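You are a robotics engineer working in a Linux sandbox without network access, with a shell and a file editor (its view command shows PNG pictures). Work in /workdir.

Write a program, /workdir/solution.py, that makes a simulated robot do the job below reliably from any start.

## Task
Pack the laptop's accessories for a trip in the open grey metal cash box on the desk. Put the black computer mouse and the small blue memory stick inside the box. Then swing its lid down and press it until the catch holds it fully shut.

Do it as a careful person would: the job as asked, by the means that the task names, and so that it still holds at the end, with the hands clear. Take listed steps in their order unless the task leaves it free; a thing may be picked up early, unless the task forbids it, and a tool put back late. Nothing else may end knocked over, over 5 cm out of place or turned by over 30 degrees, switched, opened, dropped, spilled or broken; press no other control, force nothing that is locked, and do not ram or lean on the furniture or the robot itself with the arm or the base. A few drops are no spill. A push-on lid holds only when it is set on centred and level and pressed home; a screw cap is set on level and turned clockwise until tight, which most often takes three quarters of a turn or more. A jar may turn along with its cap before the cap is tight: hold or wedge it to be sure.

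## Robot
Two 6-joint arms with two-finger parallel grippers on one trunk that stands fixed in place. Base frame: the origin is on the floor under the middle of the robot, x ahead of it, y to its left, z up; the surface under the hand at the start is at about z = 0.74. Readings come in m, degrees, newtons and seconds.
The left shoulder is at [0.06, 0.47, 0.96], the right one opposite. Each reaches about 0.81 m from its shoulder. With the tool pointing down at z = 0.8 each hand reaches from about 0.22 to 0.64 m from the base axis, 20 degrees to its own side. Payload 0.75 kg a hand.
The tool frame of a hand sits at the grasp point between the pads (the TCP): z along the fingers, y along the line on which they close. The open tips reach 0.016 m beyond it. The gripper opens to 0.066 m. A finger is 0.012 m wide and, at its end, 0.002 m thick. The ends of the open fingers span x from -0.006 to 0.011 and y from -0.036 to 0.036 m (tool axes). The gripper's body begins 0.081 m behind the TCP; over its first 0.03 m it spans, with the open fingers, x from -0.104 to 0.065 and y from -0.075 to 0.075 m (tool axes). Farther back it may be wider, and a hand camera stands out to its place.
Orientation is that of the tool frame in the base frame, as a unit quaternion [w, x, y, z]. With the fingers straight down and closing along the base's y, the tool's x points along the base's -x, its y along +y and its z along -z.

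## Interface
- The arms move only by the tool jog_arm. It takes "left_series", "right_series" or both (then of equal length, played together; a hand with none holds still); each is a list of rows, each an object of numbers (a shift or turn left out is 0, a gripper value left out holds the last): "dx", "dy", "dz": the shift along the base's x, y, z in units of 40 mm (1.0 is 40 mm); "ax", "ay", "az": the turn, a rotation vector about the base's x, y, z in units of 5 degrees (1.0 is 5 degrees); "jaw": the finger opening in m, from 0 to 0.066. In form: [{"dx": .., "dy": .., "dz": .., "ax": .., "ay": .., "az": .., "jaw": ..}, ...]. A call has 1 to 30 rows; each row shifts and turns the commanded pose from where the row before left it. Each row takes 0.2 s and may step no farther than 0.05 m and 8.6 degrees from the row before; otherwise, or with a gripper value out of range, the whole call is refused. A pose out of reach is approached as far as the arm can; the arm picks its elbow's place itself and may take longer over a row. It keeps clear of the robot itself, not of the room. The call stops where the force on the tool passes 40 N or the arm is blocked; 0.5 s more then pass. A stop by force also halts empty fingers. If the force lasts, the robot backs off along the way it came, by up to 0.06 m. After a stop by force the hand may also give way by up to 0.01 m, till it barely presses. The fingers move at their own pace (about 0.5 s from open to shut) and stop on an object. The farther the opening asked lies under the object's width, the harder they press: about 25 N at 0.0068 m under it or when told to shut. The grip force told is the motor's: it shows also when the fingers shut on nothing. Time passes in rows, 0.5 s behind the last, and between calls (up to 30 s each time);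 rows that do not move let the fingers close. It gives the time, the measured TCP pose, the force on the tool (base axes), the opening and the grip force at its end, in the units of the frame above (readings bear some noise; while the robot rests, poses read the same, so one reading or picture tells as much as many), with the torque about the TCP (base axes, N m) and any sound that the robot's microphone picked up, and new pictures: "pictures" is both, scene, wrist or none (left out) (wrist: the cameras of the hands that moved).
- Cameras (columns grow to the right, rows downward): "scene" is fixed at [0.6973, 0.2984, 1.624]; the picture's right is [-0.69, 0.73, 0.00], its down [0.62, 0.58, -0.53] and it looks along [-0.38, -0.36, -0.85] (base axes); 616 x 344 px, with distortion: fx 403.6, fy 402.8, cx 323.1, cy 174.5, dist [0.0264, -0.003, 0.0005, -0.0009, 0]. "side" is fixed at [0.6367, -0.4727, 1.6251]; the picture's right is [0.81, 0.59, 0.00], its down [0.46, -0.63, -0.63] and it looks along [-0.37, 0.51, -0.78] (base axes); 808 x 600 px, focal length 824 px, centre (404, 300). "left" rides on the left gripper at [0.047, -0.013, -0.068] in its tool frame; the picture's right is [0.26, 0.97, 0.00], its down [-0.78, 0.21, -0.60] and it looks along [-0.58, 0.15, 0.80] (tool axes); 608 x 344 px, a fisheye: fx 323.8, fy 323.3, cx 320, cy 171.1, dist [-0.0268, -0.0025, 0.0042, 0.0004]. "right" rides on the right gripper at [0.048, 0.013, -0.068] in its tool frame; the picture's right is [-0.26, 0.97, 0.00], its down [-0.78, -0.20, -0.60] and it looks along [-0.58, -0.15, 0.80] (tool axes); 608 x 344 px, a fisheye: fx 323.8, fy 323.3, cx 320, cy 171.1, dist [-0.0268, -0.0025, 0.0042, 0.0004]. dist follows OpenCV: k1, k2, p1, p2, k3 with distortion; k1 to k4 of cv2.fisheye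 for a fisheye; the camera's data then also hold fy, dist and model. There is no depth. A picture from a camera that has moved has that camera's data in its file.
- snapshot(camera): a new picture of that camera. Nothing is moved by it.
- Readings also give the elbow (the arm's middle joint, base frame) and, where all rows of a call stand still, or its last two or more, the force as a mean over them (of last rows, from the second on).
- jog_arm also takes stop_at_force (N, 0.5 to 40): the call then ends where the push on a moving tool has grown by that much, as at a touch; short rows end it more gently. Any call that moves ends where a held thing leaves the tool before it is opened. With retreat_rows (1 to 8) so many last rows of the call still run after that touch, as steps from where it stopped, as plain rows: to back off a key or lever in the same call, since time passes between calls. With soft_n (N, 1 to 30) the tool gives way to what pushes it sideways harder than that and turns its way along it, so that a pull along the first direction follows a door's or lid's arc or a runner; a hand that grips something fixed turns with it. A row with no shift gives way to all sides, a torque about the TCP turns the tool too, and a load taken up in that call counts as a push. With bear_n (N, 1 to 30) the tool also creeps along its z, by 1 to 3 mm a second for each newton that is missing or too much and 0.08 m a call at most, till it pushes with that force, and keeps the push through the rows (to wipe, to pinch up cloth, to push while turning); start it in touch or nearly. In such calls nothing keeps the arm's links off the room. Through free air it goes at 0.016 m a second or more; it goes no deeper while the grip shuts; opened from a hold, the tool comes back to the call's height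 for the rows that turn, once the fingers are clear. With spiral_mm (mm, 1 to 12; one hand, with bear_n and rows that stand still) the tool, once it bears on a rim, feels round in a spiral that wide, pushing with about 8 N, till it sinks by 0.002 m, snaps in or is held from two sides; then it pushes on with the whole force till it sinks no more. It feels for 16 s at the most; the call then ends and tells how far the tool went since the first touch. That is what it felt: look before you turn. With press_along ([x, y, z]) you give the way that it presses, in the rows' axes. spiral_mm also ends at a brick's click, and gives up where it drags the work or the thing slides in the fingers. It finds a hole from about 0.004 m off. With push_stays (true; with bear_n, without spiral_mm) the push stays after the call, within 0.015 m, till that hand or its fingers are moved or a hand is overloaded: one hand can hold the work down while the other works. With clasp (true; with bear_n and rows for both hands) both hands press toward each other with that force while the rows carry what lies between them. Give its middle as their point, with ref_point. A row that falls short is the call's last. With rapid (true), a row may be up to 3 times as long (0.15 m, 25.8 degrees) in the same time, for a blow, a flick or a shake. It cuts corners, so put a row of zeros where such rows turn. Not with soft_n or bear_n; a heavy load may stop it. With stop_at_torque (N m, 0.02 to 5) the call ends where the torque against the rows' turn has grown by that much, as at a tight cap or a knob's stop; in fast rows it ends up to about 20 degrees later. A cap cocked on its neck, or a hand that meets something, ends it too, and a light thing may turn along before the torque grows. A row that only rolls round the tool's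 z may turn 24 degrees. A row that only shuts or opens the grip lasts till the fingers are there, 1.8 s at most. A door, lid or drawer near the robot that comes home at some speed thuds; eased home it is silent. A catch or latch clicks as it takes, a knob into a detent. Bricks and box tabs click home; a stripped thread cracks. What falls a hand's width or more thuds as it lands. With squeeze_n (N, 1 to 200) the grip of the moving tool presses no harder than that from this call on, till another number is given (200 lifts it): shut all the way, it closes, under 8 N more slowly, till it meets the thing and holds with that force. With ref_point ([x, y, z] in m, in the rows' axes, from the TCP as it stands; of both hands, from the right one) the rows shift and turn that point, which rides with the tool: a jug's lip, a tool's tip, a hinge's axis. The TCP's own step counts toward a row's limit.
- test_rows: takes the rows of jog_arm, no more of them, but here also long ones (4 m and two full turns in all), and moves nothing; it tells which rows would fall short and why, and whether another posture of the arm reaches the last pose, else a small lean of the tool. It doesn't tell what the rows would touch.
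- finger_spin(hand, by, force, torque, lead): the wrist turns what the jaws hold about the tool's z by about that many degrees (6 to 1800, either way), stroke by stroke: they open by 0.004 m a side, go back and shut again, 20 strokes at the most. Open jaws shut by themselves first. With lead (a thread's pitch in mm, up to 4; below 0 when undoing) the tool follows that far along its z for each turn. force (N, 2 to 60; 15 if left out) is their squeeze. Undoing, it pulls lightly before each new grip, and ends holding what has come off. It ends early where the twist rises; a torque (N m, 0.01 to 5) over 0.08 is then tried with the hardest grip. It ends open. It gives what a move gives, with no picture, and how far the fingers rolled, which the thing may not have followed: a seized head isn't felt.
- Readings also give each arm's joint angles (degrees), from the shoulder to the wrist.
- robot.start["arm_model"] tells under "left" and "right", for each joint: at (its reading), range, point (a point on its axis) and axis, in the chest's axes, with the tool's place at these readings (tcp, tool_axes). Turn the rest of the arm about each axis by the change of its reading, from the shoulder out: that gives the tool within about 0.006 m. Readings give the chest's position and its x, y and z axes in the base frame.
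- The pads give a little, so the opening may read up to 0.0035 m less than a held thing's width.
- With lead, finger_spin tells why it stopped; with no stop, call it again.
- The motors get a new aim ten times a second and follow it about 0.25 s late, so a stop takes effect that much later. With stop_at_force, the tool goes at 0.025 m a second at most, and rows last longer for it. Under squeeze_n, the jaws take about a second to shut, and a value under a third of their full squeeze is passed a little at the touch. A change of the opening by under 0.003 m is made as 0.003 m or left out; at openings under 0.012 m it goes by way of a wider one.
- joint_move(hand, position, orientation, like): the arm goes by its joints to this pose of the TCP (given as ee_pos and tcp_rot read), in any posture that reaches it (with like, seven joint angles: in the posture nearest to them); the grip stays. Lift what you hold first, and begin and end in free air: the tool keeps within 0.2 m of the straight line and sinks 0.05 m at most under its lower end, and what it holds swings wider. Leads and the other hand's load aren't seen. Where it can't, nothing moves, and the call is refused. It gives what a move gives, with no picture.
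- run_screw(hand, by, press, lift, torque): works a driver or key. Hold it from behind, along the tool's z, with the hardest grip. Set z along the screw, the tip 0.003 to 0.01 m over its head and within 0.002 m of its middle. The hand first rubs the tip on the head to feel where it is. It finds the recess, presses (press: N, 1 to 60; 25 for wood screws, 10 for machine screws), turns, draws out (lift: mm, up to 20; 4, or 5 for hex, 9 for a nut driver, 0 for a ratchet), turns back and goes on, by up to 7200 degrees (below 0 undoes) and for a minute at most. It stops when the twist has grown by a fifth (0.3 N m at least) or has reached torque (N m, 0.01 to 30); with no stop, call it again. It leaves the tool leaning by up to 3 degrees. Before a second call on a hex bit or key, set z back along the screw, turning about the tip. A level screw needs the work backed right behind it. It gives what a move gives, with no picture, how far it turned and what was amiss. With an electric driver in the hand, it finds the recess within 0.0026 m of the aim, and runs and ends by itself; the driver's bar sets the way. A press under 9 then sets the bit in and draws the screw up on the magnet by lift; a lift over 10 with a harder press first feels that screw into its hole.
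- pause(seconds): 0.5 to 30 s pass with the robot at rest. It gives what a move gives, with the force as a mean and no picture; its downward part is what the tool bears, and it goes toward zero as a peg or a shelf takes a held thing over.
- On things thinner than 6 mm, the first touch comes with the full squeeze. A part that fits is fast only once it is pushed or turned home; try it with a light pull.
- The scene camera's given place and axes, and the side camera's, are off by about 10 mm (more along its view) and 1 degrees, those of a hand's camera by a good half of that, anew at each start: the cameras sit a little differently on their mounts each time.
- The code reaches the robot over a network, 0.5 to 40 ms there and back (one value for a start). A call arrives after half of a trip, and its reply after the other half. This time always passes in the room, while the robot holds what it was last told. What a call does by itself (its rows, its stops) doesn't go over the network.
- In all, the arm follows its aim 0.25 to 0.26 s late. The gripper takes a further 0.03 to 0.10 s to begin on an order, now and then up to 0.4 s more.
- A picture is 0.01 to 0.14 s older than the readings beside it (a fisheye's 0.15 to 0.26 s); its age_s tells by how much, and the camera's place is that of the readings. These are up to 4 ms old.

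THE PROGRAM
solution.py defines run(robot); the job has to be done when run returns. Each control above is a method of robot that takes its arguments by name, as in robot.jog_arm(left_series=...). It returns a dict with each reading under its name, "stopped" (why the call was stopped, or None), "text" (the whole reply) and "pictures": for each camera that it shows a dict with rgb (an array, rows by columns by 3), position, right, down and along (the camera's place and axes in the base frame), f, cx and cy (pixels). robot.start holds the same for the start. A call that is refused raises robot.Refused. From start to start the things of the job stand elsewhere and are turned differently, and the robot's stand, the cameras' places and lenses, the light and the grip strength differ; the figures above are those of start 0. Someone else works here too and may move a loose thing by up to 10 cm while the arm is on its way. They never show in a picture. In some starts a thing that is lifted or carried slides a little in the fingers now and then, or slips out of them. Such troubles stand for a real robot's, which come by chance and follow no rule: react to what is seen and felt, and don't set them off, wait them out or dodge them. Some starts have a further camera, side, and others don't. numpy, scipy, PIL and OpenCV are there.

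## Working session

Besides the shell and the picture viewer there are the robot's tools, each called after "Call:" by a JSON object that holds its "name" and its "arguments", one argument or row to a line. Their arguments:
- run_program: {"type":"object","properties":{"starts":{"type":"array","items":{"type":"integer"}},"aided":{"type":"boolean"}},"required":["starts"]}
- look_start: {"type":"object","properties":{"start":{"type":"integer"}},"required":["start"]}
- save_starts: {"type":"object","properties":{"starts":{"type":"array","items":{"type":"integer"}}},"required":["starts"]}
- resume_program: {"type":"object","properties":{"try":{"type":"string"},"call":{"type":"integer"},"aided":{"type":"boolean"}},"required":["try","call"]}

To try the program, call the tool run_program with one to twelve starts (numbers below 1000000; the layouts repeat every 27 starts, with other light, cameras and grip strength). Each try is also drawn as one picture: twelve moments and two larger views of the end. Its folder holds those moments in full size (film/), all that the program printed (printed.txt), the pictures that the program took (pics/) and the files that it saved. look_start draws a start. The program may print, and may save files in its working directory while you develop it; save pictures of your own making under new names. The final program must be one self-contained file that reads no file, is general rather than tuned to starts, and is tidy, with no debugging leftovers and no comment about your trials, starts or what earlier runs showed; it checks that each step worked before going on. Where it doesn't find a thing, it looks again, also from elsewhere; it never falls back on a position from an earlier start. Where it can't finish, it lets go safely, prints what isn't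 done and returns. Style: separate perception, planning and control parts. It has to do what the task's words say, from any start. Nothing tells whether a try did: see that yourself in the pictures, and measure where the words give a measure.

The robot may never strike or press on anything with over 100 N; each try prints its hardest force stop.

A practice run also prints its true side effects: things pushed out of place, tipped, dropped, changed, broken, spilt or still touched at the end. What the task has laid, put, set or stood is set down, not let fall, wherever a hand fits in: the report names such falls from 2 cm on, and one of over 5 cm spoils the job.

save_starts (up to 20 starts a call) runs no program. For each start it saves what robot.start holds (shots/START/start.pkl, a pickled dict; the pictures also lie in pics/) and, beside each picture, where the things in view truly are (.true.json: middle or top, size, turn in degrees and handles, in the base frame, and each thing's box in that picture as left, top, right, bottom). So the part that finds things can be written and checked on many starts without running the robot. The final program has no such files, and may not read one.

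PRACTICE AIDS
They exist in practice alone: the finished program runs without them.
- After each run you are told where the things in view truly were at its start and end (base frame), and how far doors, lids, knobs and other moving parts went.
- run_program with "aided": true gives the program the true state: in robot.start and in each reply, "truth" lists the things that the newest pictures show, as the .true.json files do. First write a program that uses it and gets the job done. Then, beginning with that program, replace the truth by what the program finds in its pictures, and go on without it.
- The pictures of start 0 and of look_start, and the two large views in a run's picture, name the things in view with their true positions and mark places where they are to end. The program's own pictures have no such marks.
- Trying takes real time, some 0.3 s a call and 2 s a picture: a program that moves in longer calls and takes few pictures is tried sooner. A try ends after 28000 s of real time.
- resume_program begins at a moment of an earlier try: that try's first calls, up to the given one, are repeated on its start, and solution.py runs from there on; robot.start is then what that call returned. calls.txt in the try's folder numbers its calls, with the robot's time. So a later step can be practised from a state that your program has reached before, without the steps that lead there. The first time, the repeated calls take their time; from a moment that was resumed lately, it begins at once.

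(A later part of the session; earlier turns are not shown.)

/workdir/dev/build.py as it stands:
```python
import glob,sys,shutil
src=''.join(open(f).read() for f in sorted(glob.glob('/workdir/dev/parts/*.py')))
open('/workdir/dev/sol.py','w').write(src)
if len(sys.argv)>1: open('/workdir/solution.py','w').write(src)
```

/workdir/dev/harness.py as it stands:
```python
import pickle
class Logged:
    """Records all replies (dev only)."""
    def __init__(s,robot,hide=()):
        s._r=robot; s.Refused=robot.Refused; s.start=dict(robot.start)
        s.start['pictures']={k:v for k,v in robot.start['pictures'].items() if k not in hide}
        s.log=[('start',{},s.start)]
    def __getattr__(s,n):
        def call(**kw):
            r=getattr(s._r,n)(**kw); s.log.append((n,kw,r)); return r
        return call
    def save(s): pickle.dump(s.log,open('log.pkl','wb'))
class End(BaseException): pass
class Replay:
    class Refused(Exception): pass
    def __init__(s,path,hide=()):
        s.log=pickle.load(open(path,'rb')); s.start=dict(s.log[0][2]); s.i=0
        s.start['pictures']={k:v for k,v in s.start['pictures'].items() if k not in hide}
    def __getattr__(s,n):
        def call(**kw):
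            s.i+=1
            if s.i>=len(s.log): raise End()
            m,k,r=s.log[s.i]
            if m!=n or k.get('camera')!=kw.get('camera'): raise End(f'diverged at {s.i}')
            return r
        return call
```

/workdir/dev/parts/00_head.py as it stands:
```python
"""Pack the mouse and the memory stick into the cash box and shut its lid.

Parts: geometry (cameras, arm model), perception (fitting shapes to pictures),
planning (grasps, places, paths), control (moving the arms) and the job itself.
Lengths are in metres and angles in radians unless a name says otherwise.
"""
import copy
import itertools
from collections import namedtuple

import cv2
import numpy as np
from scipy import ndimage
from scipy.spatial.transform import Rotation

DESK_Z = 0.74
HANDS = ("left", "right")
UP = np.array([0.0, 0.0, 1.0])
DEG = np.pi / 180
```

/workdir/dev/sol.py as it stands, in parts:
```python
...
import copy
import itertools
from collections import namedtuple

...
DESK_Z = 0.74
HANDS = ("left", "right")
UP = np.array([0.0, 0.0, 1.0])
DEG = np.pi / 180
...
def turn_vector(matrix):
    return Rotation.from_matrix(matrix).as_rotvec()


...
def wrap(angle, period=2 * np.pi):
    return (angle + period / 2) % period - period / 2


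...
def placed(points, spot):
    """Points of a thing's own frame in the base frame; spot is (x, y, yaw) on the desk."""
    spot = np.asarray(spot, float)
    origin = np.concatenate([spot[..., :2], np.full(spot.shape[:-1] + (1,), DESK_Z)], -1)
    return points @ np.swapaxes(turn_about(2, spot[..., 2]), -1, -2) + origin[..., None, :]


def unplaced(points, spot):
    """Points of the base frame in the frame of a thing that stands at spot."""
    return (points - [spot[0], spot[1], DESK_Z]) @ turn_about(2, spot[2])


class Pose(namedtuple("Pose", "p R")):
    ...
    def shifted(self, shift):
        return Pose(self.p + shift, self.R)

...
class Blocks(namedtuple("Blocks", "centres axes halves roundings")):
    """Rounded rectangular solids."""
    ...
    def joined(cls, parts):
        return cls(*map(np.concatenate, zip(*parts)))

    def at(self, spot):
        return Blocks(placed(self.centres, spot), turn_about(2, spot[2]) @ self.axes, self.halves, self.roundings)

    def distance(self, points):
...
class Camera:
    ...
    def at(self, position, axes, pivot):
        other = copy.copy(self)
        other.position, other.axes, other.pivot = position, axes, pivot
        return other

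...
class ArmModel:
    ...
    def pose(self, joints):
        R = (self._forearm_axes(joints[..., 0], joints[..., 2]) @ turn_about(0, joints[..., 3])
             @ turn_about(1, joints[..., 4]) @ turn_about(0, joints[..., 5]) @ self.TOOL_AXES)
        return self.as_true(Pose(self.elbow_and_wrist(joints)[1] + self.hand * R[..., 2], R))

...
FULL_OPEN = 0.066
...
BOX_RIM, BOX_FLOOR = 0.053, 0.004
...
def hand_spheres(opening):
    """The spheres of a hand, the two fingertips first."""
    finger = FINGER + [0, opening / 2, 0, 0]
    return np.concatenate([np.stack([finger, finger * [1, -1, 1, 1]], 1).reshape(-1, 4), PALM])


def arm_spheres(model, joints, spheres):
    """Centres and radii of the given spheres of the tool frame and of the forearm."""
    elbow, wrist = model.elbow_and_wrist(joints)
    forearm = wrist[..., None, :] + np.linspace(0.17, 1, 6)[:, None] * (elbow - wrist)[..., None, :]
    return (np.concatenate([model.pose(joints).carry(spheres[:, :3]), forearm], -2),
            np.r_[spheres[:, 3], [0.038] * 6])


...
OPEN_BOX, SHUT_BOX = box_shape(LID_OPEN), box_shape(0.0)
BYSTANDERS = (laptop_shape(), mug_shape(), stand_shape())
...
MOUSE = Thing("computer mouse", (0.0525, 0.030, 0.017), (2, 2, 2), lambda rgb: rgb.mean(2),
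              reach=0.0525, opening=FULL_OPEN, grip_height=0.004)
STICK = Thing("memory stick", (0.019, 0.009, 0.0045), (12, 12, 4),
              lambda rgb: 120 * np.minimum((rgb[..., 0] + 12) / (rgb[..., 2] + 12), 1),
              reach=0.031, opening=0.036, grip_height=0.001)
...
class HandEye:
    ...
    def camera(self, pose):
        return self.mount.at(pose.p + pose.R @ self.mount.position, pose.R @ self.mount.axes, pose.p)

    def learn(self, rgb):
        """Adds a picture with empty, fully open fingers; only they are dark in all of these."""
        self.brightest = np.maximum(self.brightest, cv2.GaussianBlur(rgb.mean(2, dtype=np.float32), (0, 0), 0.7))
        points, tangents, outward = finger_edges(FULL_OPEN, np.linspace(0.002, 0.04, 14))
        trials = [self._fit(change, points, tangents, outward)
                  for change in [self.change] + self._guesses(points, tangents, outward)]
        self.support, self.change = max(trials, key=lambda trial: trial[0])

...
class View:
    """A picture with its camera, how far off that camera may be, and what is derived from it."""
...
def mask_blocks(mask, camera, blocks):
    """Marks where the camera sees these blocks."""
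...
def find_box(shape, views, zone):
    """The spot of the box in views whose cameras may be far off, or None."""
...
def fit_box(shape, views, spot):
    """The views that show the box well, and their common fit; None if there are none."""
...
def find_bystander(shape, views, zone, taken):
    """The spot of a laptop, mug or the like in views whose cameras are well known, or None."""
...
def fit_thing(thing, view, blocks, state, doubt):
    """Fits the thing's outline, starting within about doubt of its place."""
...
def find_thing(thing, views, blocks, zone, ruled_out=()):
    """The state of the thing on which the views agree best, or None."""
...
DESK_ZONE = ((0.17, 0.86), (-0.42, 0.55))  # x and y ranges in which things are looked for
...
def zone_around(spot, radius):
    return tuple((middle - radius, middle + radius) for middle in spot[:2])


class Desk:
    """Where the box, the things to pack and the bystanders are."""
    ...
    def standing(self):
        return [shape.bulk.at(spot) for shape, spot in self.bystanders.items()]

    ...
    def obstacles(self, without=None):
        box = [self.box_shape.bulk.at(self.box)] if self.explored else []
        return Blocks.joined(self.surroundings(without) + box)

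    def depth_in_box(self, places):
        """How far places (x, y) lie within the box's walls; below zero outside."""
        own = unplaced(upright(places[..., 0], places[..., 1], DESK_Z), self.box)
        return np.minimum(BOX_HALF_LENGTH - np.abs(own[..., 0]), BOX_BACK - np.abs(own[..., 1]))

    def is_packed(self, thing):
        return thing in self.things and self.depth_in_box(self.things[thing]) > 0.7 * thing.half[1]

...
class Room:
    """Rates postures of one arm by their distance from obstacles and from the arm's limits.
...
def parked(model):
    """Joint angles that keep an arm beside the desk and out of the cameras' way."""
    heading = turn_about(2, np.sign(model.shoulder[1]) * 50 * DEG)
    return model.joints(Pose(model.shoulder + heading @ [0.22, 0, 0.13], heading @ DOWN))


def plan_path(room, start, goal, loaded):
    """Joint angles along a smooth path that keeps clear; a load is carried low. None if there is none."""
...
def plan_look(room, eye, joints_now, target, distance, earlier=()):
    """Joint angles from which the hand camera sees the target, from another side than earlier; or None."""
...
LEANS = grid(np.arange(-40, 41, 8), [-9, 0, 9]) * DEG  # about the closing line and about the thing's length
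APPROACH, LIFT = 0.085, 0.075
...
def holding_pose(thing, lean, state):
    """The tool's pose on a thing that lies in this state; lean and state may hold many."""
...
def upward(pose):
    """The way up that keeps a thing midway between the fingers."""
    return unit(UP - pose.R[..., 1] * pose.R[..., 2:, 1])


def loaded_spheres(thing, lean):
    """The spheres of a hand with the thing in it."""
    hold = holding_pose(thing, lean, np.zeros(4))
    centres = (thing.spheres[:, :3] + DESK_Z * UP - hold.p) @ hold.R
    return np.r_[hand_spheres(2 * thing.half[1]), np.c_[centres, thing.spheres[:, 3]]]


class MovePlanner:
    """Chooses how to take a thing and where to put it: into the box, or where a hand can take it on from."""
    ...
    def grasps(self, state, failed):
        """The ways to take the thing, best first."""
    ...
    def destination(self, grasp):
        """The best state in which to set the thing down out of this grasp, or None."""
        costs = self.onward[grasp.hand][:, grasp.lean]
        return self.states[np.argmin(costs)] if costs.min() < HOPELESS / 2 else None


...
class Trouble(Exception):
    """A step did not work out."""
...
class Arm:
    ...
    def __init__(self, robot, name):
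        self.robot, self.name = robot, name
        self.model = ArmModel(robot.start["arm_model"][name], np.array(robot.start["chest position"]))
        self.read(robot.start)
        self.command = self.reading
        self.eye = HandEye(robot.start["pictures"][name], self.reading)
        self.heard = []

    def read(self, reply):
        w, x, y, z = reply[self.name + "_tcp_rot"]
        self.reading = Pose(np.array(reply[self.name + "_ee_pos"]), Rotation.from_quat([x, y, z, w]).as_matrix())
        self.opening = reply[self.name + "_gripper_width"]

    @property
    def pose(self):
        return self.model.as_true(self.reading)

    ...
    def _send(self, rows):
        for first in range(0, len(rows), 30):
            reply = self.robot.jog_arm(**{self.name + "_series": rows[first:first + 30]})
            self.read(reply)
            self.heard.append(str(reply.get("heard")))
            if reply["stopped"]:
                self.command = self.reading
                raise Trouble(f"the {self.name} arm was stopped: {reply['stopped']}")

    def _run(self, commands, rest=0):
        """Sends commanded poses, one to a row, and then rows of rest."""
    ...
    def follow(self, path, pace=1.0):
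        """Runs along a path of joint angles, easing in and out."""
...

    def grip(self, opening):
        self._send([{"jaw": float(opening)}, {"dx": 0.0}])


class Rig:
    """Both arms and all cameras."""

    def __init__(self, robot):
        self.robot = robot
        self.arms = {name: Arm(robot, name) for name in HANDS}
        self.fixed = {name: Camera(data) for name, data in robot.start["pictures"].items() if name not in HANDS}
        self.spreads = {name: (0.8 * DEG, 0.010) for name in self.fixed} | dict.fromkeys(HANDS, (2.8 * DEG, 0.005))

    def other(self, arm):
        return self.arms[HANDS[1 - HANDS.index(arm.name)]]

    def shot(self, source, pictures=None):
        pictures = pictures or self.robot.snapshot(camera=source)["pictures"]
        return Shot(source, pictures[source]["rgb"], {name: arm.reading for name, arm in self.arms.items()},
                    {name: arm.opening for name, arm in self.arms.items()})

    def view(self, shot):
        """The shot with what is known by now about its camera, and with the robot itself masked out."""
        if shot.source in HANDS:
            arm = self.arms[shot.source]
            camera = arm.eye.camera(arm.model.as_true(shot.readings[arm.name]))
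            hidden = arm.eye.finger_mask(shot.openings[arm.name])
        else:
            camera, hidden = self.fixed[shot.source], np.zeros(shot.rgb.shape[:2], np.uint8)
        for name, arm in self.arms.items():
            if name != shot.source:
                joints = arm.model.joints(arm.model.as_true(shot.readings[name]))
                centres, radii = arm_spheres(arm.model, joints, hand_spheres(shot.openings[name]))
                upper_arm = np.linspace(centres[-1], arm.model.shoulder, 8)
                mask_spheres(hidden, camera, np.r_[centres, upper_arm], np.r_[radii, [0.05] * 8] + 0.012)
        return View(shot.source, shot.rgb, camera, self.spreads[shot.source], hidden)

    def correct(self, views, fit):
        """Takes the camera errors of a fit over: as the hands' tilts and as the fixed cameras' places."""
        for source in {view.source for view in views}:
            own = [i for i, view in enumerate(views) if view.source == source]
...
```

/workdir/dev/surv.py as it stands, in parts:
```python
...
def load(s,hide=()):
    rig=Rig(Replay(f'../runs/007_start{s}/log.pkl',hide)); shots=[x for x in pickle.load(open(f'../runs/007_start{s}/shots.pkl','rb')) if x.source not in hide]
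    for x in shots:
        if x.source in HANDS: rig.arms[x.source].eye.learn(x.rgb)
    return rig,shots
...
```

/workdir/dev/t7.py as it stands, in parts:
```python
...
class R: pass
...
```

```bash
cd /workdir/dev
python - <<'E'
p='/workdir/dev/parts/50_control.py'; s=open(p).read()
s=s.replace('''    def grip(self, opening):
        self._send([{"jaw": float(opening)}, {"dx": 0.0}])
''','''    def grip(self, opening):
        self._send([{"jaw": float(opening)}, {"dx": 0.0}])

    def holds(self, thing):
        return 0.75 * 2 * thing.half[1] < self.opening < 2 * thing.half[1] + 0.0035

    def error(self, goal):
        return goal.p - self.pose.p, turn_vector(goal.R @ self.pose.R.T)

    def settle(self, goal, tolerance=0.002):
        """Makes up for the joints' friction until the hand reads as being at the goal."""
        for _ in range(5):
            shift, swing = self.error(goal)
            if np.linalg.norm(shift) < tolerance and np.linalg.norm(swing) < 1.5 * DEG:
                break
            self.shift(0.9 * shift, 0.7 * swing)

    def trail(self, way):
        """How far the hand stays behind its command; it grows with the push on what the hand meets."""
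        return (self.command.p - self.reading.p) @ way

    def feel_for(self, goal, way, beyond=0.012):
        """Goes along the way, holding the line through the goal, until the hand is held up.

        Returns how far before the goal that was, and the trail that the hand has when it moves freely.
        """
        free = None
        for _ in range(40):
            shift, swing = self.error(goal)
            left = shift @ way
            if left < -beyond:
                break
            step, before = np.clip(left - 0.007, 0.003, 0.009), self.reading.p
            self.shift(step * way + 0.7 * (shift - left * way), 0.5 * swing)
            moved = (self.reading.p - before) @ way
            if moved > 0.75 * step:
                free = self.trail(way)
            DBG("   feel left %.1f step %.1f moved %.1f trail %.1f side %s F %s" % (left * 1e3, step * 1e3, moved * 1e3, self.trail(way) * 1e3, ((self.error(goal)[0] - (self.error(goal)[0] @ way) * way) * 1e3).round(1), self.force))
            if self.trail(way) > (0.016 if free is None else free + 0.006):
                break
        return self.error(goal)[0] @ way, 0.004 if free is None else free

    def back_off(self, way, distance):
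        """Takes the push off, then goes back against the way by about the distance."""
        start = self.reading.p
        self.shift(-max(self.trail(way), 0) * way)
        for _ in range(6):
            left = distance - (start - self.reading.p) @ way
            DBG("   back left %.1f trail %.1f F %s" % (left * 1e3, self.trail(way) * 1e3, self.force))
            if left < 0.001:
                break
            self.shift(-max(left, 0.002) * way)
''')
s=s.replace('''        self.opening = reply[self.name + "_gripper_width"]
''','''        self.opening = reply[self.name + "_gripper_width"]
        self.force = reply[self.name + "_ft_force"]  # DBG
''')
s=s.replace('''    def view(self, shot):
        """The shot with what is known by now about its camera, and with the robot itself masked out."""''','''    def fixed_shots(self):
        return [self.shot(name) for name in self.fixed]

    def view(self, shot, known=None):
        """The shot with what is known by now about its camera; the robot and known blocks are masked out."""''')
s=s.replace('''        return View(shot.source,''','''        if known:
            mask_blocks(hidden, camera, known)
        return View(shot.source,''')
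s=s.replace('''        self.heard = []
''','''        self.clicks = 0
''').replace('''            self.heard.append(str(reply.get("heard")))
''','''            self.clicks += "click" in str(reply.get("heard"))
''')
open(p,'w').write(s)
p='/workdir/dev/parts/00_head.py'; s=open(p).read()
s=s.replace("import itertools\n","")
s+="DBG = lambda *a: None\n"
open(p,'w').write(s)
E
cat > parts/60_job.py <<'E'


# =============================================================================
# The job
# =============================================================================

class Job:
    """Looks the desk over, packs both things and shuts the lid, checking each step."""
    # Places that a hand looks at to see the whole desk.
    SURVEY = (("left", (0.42, -0.1)), ("left", (0.3, 0.12)), ("left", (0.58, 0.08)), ("left", (0.5, 0.33)),
              ("right", (0.42, -0.22)), ("right", (0.58, -0.1)), ("right", (0.35, -0.05)))

    def __init__(self, robot):
        self.rig, self.desk = Rig(robot), Desk()
        self.models = {name: arm.model for name, arm in self.rig.arms.items()}
        self.viewpoints = []
        self.load = None  # the arm, the thing and the grasp, while a thing is held

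    # --- moving about --------------------------------------------------------

    def room(self, arm):
        """The arm's room with what it holds and with the other arm in it."""
        _, thing, grasp = self.load if self.load and self.load[0] is arm else (None, None, None)
        spheres = loaded_spheres(thing, grasp.lean) if thing else hand_spheres(arm.opening)
        other = self.rig.other(arm)
        blocks = [self.desk.obstacles(without=thing)]
        if not self.is_parked(other):
            centres, radii = arm_spheres(other.model, other.joints, hand_spheres(other.opening))
            blocks.append(Blocks(centres, np.tile(np.eye(3), (len(radii), 1, 1)), 0 * centres, radii + 0.01))
        return Room(arm.model, spheres, Blocks.joined(blocks))

    @staticmethod
    def is_parked(arm):
        return np.abs(arm.joints - parked(arm.model)).max() < 8 * DEG

    def travel(self, arm, joints):
        loaded = bool(self.load) and self.load[0] is arm
        path = plan_path(self.room(arm), arm.joints, joints, loaded)
        if path is None:
            raise Trouble(f"no clear way for the {arm.name} arm")
        arm.follow(path, pace=0.7 if loaded else 1.0)

    def park(self, arm):
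        if not self.is_parked(arm):
            self.travel(arm, parked(arm.model))

    def take_turn(self, hand):
        """The arm of that name, with the other one out of its way."""
        arm = self.rig.arms[hand]
        self.park(self.rig.other(arm))
        return arm

    def open_hand(self, arm, opening):
        if abs(arm.opening - opening) > 0.004:
            arm.grip(opening)

    # --- looking -------------------------------------------------------------

    def look_at(self, hand, place, distance=0.43, afresh=False):
        """A shot of a place on the desk by a hand camera, as a list; empty if the hand can't get to see it."""
        arm = self.take_turn(hand)
        self.open_hand(arm, FULL_OPEN)
        target = np.r_[place[:2], DESK_Z + 0.02]
        joints = plan_look(self.room(arm), arm.eye, arm.joints, target, distance, self.viewpoints if afresh else ())
        if joints is None:
            return []
        self.travel(arm, joints)
        self.viewpoints.append(arm.eye.camera(arm.pose).position)
        shot = self.rig.shot(hand)
        arm.eye.learn(shot.rgb)
        return [shot]

    def look_around(self, afresh):
        shots = [shot for hand, place in self.SURVEY for shot in self.look_at(hand, place, afresh=afresh)]
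        self.park(self.rig.arms["right"])
        return shots + self.rig.fixed_shots()

    def views(self, shots, known=None):
        return [self.rig.view(shot, known) for shot in shots]

    def nearer_hand(self, place):
        return min(HANDS, key=lambda hand: np.linalg.norm(self.models[hand].shoulder[:2] - place[:2]))

    def survey(self):
        """Finds the box, gauges the cameras on it and finds everything else."""
        desk, shots = self.desk, []
        for arm in self.rig.arms.values():
            arm.eye.learn(self.rig.robot.start["pictures"][arm.name]["rgb"])
        for afresh in (False, True):
            shots += self.look_around(afresh)
            if desk.box is None:
                self.gauge_on_box(shots)
            if desk.box is None:
                continue
            for shape in BYSTANDERS:
                if shape not in desk.bystanders:
                    known = Blocks.joined([OPEN_BOX.bulk.at(desk.box)] + desk.standing())
                    spot = find_bystander(shape, self.views(shots, known), DESK_ZONE, known)
                    if spot is not None:
                        desk.bystanders[shape] = spot
            if len(desk.bystanders) == len(BYSTANDERS):
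                break
        if desk.box is None:
            raise Trouble("the cash box was not found")
        desk.explored = True
        views = self.views(shots)
        for thing in (MOUSE, STICK):
            self.note(thing, find_thing(thing, views, desk.hiding(), DESK_ZONE))
        DBG("survey", desk.box.round(3), {k.name: v.round(3) for k, v in (desk.bystanders | desk.things).items()},
            [(a.eye.support, (a.model.tilt / DEG).round(1)) for a in self.rig.arms.values()])

    def gauge_on_box(self, shots):
        views = self.views(shots)
        spot = find_box(OPEN_BOX, views, DESK_ZONE)
        found = None if spot is None else fit_box(OPEN_BOX, views, spot)
        if found:
            self.rig.correct(*found)
            self.desk.box = found[1].spot

    def note(self, thing, state):
        """Takes down where a thing lies; returns whether there was anything to take down."""
        if state is None:
            return False
        inside = self.desk.depth_in_box(state) > 0
        self.desk.things[thing] = np.r_[state[:3], BOX_FLOOR if inside else 0.0]
        if not inside:
            self.desk.stood_on.append(state[:2])
        return True

    def search(self, thing, ruled_out):
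        """Looks for a thing that is not where it was expected: from afar, near its last place, then all over."""
        last = self.desk.things.pop(thing, None)
        looks = [(self.nearer_hand(place), place) for place in (last, self.desk.box) if place is not None]
        shots = []
        for hand, place in looks + 2 * list(self.SURVEY):
            shots += self.look_at(hand, place, afresh=len(shots) > len(self.SURVEY))
            if len(shots) == 1:
                shots += self.rig.fixed_shots()
            if self.note(thing, find_thing(thing, self.views(shots), self.desk.hiding(), DESK_ZONE, ruled_out)):
                return
        raise Trouble(f"the {thing.name} was not found")

    def look_closely(self, arm, thing, expected):
        """The thing's state as the hand's camera sees it from near by, or None."""
        view, hiding = self.rig.view(self.rig.shot(arm.name)), self.desk.hiding()
        expected = np.r_[expected[:3], self.desk.things[thing][3]]
        sighting = fit_thing(thing, view, hiding, expected, 0.4 * thing.half[1])
        if sighting.support < 0.7:
            state = find_thing(thing, [view], hiding, zone_around(expected, 0.14))
            if state is None:
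                return sighting.state if sighting.support > 0.55 else None
            state[2:] = expected[2] + wrap(state[2] - expected[2], np.pi), expected[3]
            sighting = fit_thing(thing, view, hiding, state, 0.2 * thing.half[1])
        DBG("  close %s support %.2f" % (((sighting.state - expected) * [1e3, 1e3, 1 / DEG, 1e3]).round(1), sighting.support))
        return sighting.state

    def box_has_moved(self, shots):
        """Checks the box's spot on these shots, and follows it if it is no longer there."""
        desk, views = self.desk, self.views(shots)
        found = fit_box(desk.box_shape, views, desk.box)
        if not found or found[1].supports.max() < 0.5:
            spot = find_box(desk.box_shape, views, zone_around(desk.box, 0.14))
            other = None if spot is None else fit_box(desk.box_shape, views, spot)
            if other and other[1].supports.max() > max(0.45, found[1].supports.max() + 0.1 if found else 0):
                found = other
        DBG("  box check", found and (((found[1].spot - desk.box) * [1e3, 1e3, 1 / DEG]).round(1), found[1].supports.round(2)))
        if not found or found[1].supports.max() < 0.45:
            return False
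        spot = found[1].spot
        if np.abs(placed(OPEN_BOX.footprint, spot) - placed(OPEN_BOX.footprint, desk.box)).max() < 0.012:
            return False
        for thing, state in desk.things.items():
            if desk.is_packed(thing):
                state[:3] = *placed(unplaced(np.r_[state[:2], DESK_Z], desk.box)[None], spot)[0, :2], \
                    state[2] + spot[2] - desk.box[2]
        desk.box = spot
        return True

    # --- packing -------------------------------------------------------------

    def choose_grasp(self, planner, failed):
        """The best grasp out of which there is a clear way to the thing's destination."""
        thing, state = planner.thing, self.desk.things[planner.thing]
        for grasp in planner.grasps(state, failed)[:12]:
            model = self.models[grasp.hand]
            ends = [holding_pose(thing, grasp.lean, end)
                    for end in (np.r_[state[:2], grasp.yaw, state[3]], planner.destination(grasp))]
            ends = [model.joints(end.shifted(LIFT * upward(end))) for end in ends]
            if plan_path(Room(model, loaded_spheres(thing, grasp.lean), planner.obstacles), *ends, True) is not None:
                return grasp
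        raise Trouble(f"the {thing.name} lies where no hand can take it")

    def pick_up(self, thing, grasp, ruled_out):
        """Homes in on the thing by the hand's camera, grips and lifts it; False if it lies elsewhere by now."""
        arm, planned = self.take_turn(grasp.hand), self.desk.things[thing]
        state = np.r_[planned[:2], grasp.yaw, planned[3]]
        goal = holding_pose(thing, grasp.lean, state)
        self.open_hand(arm, thing.opening)
        self.travel(arm, arm.model.joints(goal.shifted(-APPROACH * goal.R[:, 2])))
        for back in (APPROACH, 0.05, 0.036):
            arm.settle(goal.shifted(-back * goal.R[:, 2]), tolerance=0.004)
            state = self.look_closely(arm, thing, state)
            if state is None:
                ruled_out.append(planned)
                self.withdraw(arm)
                self.search(thing, ruled_out)
                return False
            if np.linalg.norm(state[:2] - planned[:2]) > 0.02 or abs(wrap(state[2] - grasp.yaw)) > 12 * DEG:
                self.note(thing, state)
                return False
            goal = holding_pose(thing, grasp.lean, state)
        self.note(thing, state)
        way, up = goal.R[:, 2], upward(goal)
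        arm.settle(goal.shifted(-back * way), tolerance=0.0015)
        short, _ = arm.feel_for(goal.shifted(-thing.grip_height * way), way)
        DBG("  touch short %.1f" % (short * 1e3))
        if short > 0.009:
            raise Trouble(f"the fingers did not get down beside the {thing.name}")
        arm.back_off(way, thing.grip_height + 0.001)
        arm.grip(0.0)
        DBG("  grip", arm.opening)
        if not arm.holds(thing):
            raise Trouble(f"the fingers missed the {thing.name}")
        self.load = arm, thing, grasp
        arm.shift(LIFT * up)
        if not arm.holds(thing):
            raise Trouble(f"the {thing.name} slipped out")
        return True

    def set_down(self, state):
        """Carries the held thing over the state, lowers it until it rests and lets go; False if the box has moved."""
        arm, thing, grasp = self.load
        goal = holding_pose(thing, grasp.lean, state)
        up = upward(goal)
        self.travel(arm, arm.model.joints(goal.shifted(LIFT * up)))
        if self.box_has_moved(self.rig.fixed_shots() + [self.rig.shot(arm.name)] * (thing is STICK)):
            return False
        arm.settle(goal.shifted(LIFT * up), tolerance=0.003)
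        short, _ = arm.feel_for(goal, -up)
        DBG("  rests short %.1f" % (short * 1e3), arm.opening)
        if short > 0.02:
            arm.back_off(-up, LIFT - short)
            raise Trouble(f"the {thing.name} met something on its way down")
        arm.back_off(-up, 0.0)
        arm.grip(min(thing.opening, 2 * thing.half[1] + 0.012))
        self.load = None
        self.note(thing, state)
        arm.shift(LIFT * up)
        return True

    def deliver(self, planner, shunned):
        """Puts the held thing at its best destination, trying others if that fails."""
        arm, thing, grasp = self.load
        for _ in range(4):
            state = planner.destination(grasp)
            if state is None:
                break
            DBG(" to", state.round(3), "in box" if self.desk.depth_in_box(state) > 0 else "relay")
            try:
                if self.set_down(state):
                    return
            except Trouble as trouble:
                if not (self.load and arm.holds(thing)):
                    raise
                print(f"Trying another place: {trouble}.")
                shunned.append(state)
            planner = MovePlanner(self.models, self.desk, thing, shunned)
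        raise Trouble(f"no place was found for the {thing.name}")

    def withdraw(self, arm):
        """Takes a hand that is low over the desk up and away from whatever it is at."""
        low = DESK_Z + 0.1 - arm.pose.p[2]
        if low > 0:
            arm.shift(low * upward(arm.pose))

    def free_hands(self):
        """After a trouble: sets down what is still held, opens the fingers and lifts them clear."""
        if self.load:
            (arm, thing, grasp), held = self.load, self.load[0].holds(self.load[1])
            if held:
                self.set_down(np.r_[self.desk.things[thing][:2], grasp.yaw, self.desk.things[thing][3]])
            else:
                self.desk.things[thing][:2] = arm.pose.p[:2]
            self.load = None
        for arm in self.rig.arms.values():
            if arm.pose.p[2] < DESK_Z + 0.06:
                self.open_hand(arm, max(arm.opening + 0.012, STICK.opening) if arm.opening < 0.05 else FULL_OPEN)
            self.withdraw(arm)

    def pack(self, thing):
        """Moves the thing, once or more often, until it is seen to lie in the box."""
        failed, shunned, ruled_out, lost = [], [], [], thing not in self.desk.things
        for _ in range(10):
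            grasp = None
            if lost:
                self.search(thing, ruled_out)
            if self.desk.is_packed(thing):
                return
            try:
                planner = MovePlanner(self.models, self.desk, thing, shunned)
                grasp, lost = self.choose_grasp(planner, failed), False
                DBG(thing.name, self.desk.things[thing].round(3), grasp.hand, (LEANS[grasp.lean] / DEG).round(), round(grasp.yaw / DEG))
                if self.pick_up(thing, grasp, ruled_out):
                    self.deliver(planner, shunned)
                    arm = self.rig.arms[grasp.hand]
                    lost = not self.note(thing, self.look_closely(arm, thing, self.desk.things[thing]))
            except Trouble as trouble:
                print(f"Trying again: {trouble}.")
                failed += [grasp] if grasp else []
                self.free_hands()
                lost = True
        if lost or not self.desk.is_packed(thing):
            raise Trouble(f"the {thing.name} could not be put into the box")

    def check_contents(self):
        """Looks into the box, and returns the things that are not seen in it."""
        shots = self.look_at(self.nearer_hand(self.desk.box), self.desk.box, distance=0.33)
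        self.box_has_moved(shots + self.rig.fixed_shots())
        missing = []
        for thing in (MOUSE, STICK):
            if not self.note(thing, find_thing(thing, self.views(shots), self.desk.hiding(),
                                               zone_around(self.desk.box, 0.15))):
                self.search(thing, [])
            if not self.desk.is_packed(thing):
                missing.append(thing)
        return missing

    # --- the lid -------------------------------------------------------------

    def reach_for_stroke(self, plan):
        """Plans a stroke and takes a shut hand to its first pose, anew if the box has moved meanwhile."""
        for _ in range(3):
            stroke = plan(self.models, self.desk)
            if stroke is None:
                break
            arm, poses = self.take_turn(stroke[0]), stroke[1]
            DBG(plan.__name__, arm.name, poses[0].p.round(3), poses[0].R[:, 2].round(2))
            self.open_hand(arm, 0.0)
            self.travel(arm, arm.model.joints(poses[0]))
            if not self.box_has_moved(self.rig.fixed_shots()):
                arm.settle(poses[0], tolerance=0.004)
                return arm, poses
        raise Trouble("no hand can reach the lid")

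    def lid_is_down(self, hand):
        views = self.views(self.look_at(hand, self.desk.box, distance=0.4) + self.rig.fixed_shots())
        fits = [fit_box(shape, views, self.desk.box) for shape in (SHUT_BOX, OPEN_BOX)]
        shut, still_open = (np.sum((found[1].supports - 0.3).clip(0) ** 2) if found else 0 for found in fits)
        DBG("  lid", [found and found[1].supports.round(2) for found in fits])
        return shut > max(still_open, 0.02)

    def swing_lid(self):
        arm, poses = self.reach_for_stroke(plan_swing)
        arm.follow(np.array([arm.model.joints(pose) for pose in poses]), pace=0.4)
        arm.rest(1.0)
        DBG("  swung", arm.clicks, (arm.error(poses[-1])[0] * 1e3).round())
        return arm

    def press_lid(self, depth):
        """Presses the lid with a push that grows with the depth; returns how high over shut it then was."""
        arm, (_, top, _) = self.reach_for_stroke(plan_press)
        _, free = arm.feel_for(top, -UP)
        arm.shift(-(depth + free - arm.trail(-UP)) * UP, step=0.004)
        arm.rest(0.6)
        height = arm.pose.p[2] - top.p[2]
        DBG("  pressed", arm.clicks, round(height * 1e3, 1), arm.force)
        arm.back_off(-UP, 0.05)
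        return height

    def clicks(self):
        return sum(arm.clicks for arm in self.rig.arms.values())

    def shut_lid(self):
        """Swings the lid down and presses it until the catch is heard or felt to hold."""
        earlier = self.clicks()
        for _ in range(3):
            try:
                arm = self.swing_lid()
                if self.clicks() > earlier or self.lid_is_down(arm.name):
                    break
            except Trouble as trouble:
                print(f"Trying again: {trouble}.")
        else:
            raise Trouble("the lid did not come down")
        self.desk.box_shape, self.desk.things = SHUT_BOX, {}
        for depth in (0.02, 0.027, 0.032):
            try:
                self.press_lid(depth)
            except Trouble as trouble:
                print(f"Trying again: {trouble}.")
                self.free_hands()
                continue
            if self.clicks() > earlier and self.lid_is_down(self.nearer_hand(self.desk.box)):
                return
        raise Trouble("the catch was not heard to hold the lid")

    def clear_away(self):
        self.free_hands()
        for arm in self.rig.arms.values():
            self.park(arm)


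def run(robot):
    job = Job(robot)
    undone = ["the mouse is not in the box", "the memory stick is not in the box", "the lid is not shut"]
    try:
        job.survey()
        for thing in (MOUSE, STICK):
            job.pack(thing)
            undone.pop(0)
        for thing in job.check_contents():
            job.pack(thing)
        job.shut_lid()
        print("Done: the mouse and the memory stick are in the box and its lid is shut.")
    except Trouble as trouble:
        print(f"Not done, since {trouble}: {'; '.join(undone)}.")
    try:
        job.clear_away()
    except Trouble as trouble:
        print(f"The hands could not be taken clear: {trouble}.")
E
python - <<'E'
p='/workdir/dev/parts/50_control.py'; s=open(p).read()
s=s.replace('''    def holds(self''','''    def rest(self, seconds):
        self._run([], rest=round(seconds / 0.2))

    def holds(self''')
open(p,'w').write(s)
E
cat > devrun.py <<'E'
import sys
sys.path.insert(0,'/workdir/dev')
import sol,time
from harness import Logged
HIDE=()
def run(robot):
    robot=Logged(robot,HIDE); f=open('dbg.txt','w')
    def dbg(*a): print('[%d]'%(len(robot.log)-1),*a,file=f,flush=True)
    sol.DBG=dbg
    def pr(*a): dbg('PRINT',*a); print(*a)
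    sol.print=pr
    try: sol.run(robot)
    finally: robot.save()
E
cat > replay.py <<'E'
import sys,sol
from harness import *
r=Replay(sys.argv[1]+'/log.pkl')
sol.DBG=lambda *a: print('[%d]'%r.i,*a)
try: sol.run(r)
except End as e: print('end',e)
E
python build.py; cp devrun.py ../solution.py; python -c "import sol"
```

```text
(no output)
```

Call:
{"name": "run_program", "arguments": {
  "starts": [3]
}}

```text
start 3: the program ran to its end; ended at 248 s after 173 calls; force stops 0; side effects: none; picture: runs/008_start3/film.png
truly, at the start (base frame, m): computer mouse middle [0.397, 0.119, 0.757], turned -83.0 degrees; cash box top [0.345, -0.083, 0.744], turned -175.0 degrees; memory stick middle [0.227, 0.134, 0.744], turned -31.0 degrees; cash box lid middle [0.355, -0.213, 0.874], turned to 105.0 degrees (shut 0.0, open 105.0); cash box middle [0.345, -0.083, 0.766], turned -175.0 degrees; laptop enter key middle [0.457, 0.242, 0.757], slid to -0.0 (shut 0.0, open 0.001); laptop period key middle [0.434, 0.288, 0.757], slid to -0.0 (shut 0.0, open 0.001); laptop semicolon key middle [0.457, 0.277, 0.757], slid to -0.0 (shut 0.0, open 0.001); laptop delete key middle [0.502, 0.238, 0.757], slid to -0.0 (shut 0.0, open 0.001); laptop comma key middle [0.434, 0.311, 0.757], slid to -0.0 (shut 0.0, open 0.001); laptop p key middle [0.479, 0.277, 0.757], slid to -0.0 (shut 0.0, open 0.001); laptop l key middle [0.457, 0.299, 0.757], slid to -0.0 (shut 0.0, open 0.001); laptop power button middle [0.532, 0.22, 0.757], slid to -0.0 (shut 0.0, open 0.001); laptop zero key middle [0.502, 0.277, 0.757], slid to -0.0 (shut 0.0, open 0.001); laptop o key middle [0.479, 0.299, 0.757], slid to -0.0 (shut 0.0, open 0.001); laptop m key middle [0.434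, 0.333, 0.757], slid to -0.0 (shut 0.0, open 0.001)
truly, at the end (base frame, m): computer mouse middle [0.3, -0.085, 0.761], turned -111.0 degrees; cash box top [0.345, -0.083, 0.744], turned -175.0 degrees; memory stick middle [0.396, -0.077, 0.748], turned 97.0 degrees; cash box lid middle [0.345, -0.081, 0.816], turned to -0.0 degrees (shut 0.0, open 105.0); document envelope middle [0.541, 0.774, 0.895], turned -91.0 degrees; tied cable hank middle [0.486, -0.726, 0.778], turned -29.0 degrees; report middle [0.554, 0.784, 0.885], turned -88.0 degrees; time book middle [0.553, 0.773, 0.875], turned -88.0 degrees; tied cable hank middle [0.42, -0.835, 0.763], turned -30.0 degrees; tied cable hank middle [0.484, -0.722, 0.758], turned -34.0 degrees; stuffed envelope middle [0.546, 0.778, 0.843], turned -91.0 degrees
truly, parts that move: cash box lid turns from 0 (shut) to 105 (open) degrees: 105 at the start, -0 to 105 on the way, -0 at the end; laptop enter key slides from 0 (shut) to 1 (open) mm: -0 at the start, -0 to -0 on the way, -0 at the end; laptop period key slides from 0 (shut) to 1 (open) mm: -0 at the start, -0 to -0 on the way, -0 at the end; laptop semicolon key slides from 0 (shut) to 1 (open) mm: -0 at the start, -0 to -0 on the way, -0 at the end; laptop delete key slides from 0 (shut) to 1 (open) mm: -0 at the start, -0 to -0 on the way, -0 at the end; laptop comma key slides from 0 (shut) to 1 (open) mm: -0 at the start, -0 to -0 on the way, -0 at the end; laptop p key slides from 0 (shut) to 1 (open) mm: -0 at the start, -0 to -0 on the way, -0 at the end; laptop l key slides from 0 (shut) to 1 (open) mm: -0 at the start, -0 to -0 on the way, -0 at the end
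Done: the mouse and the memory stick are in the box and its lid is shut.
```

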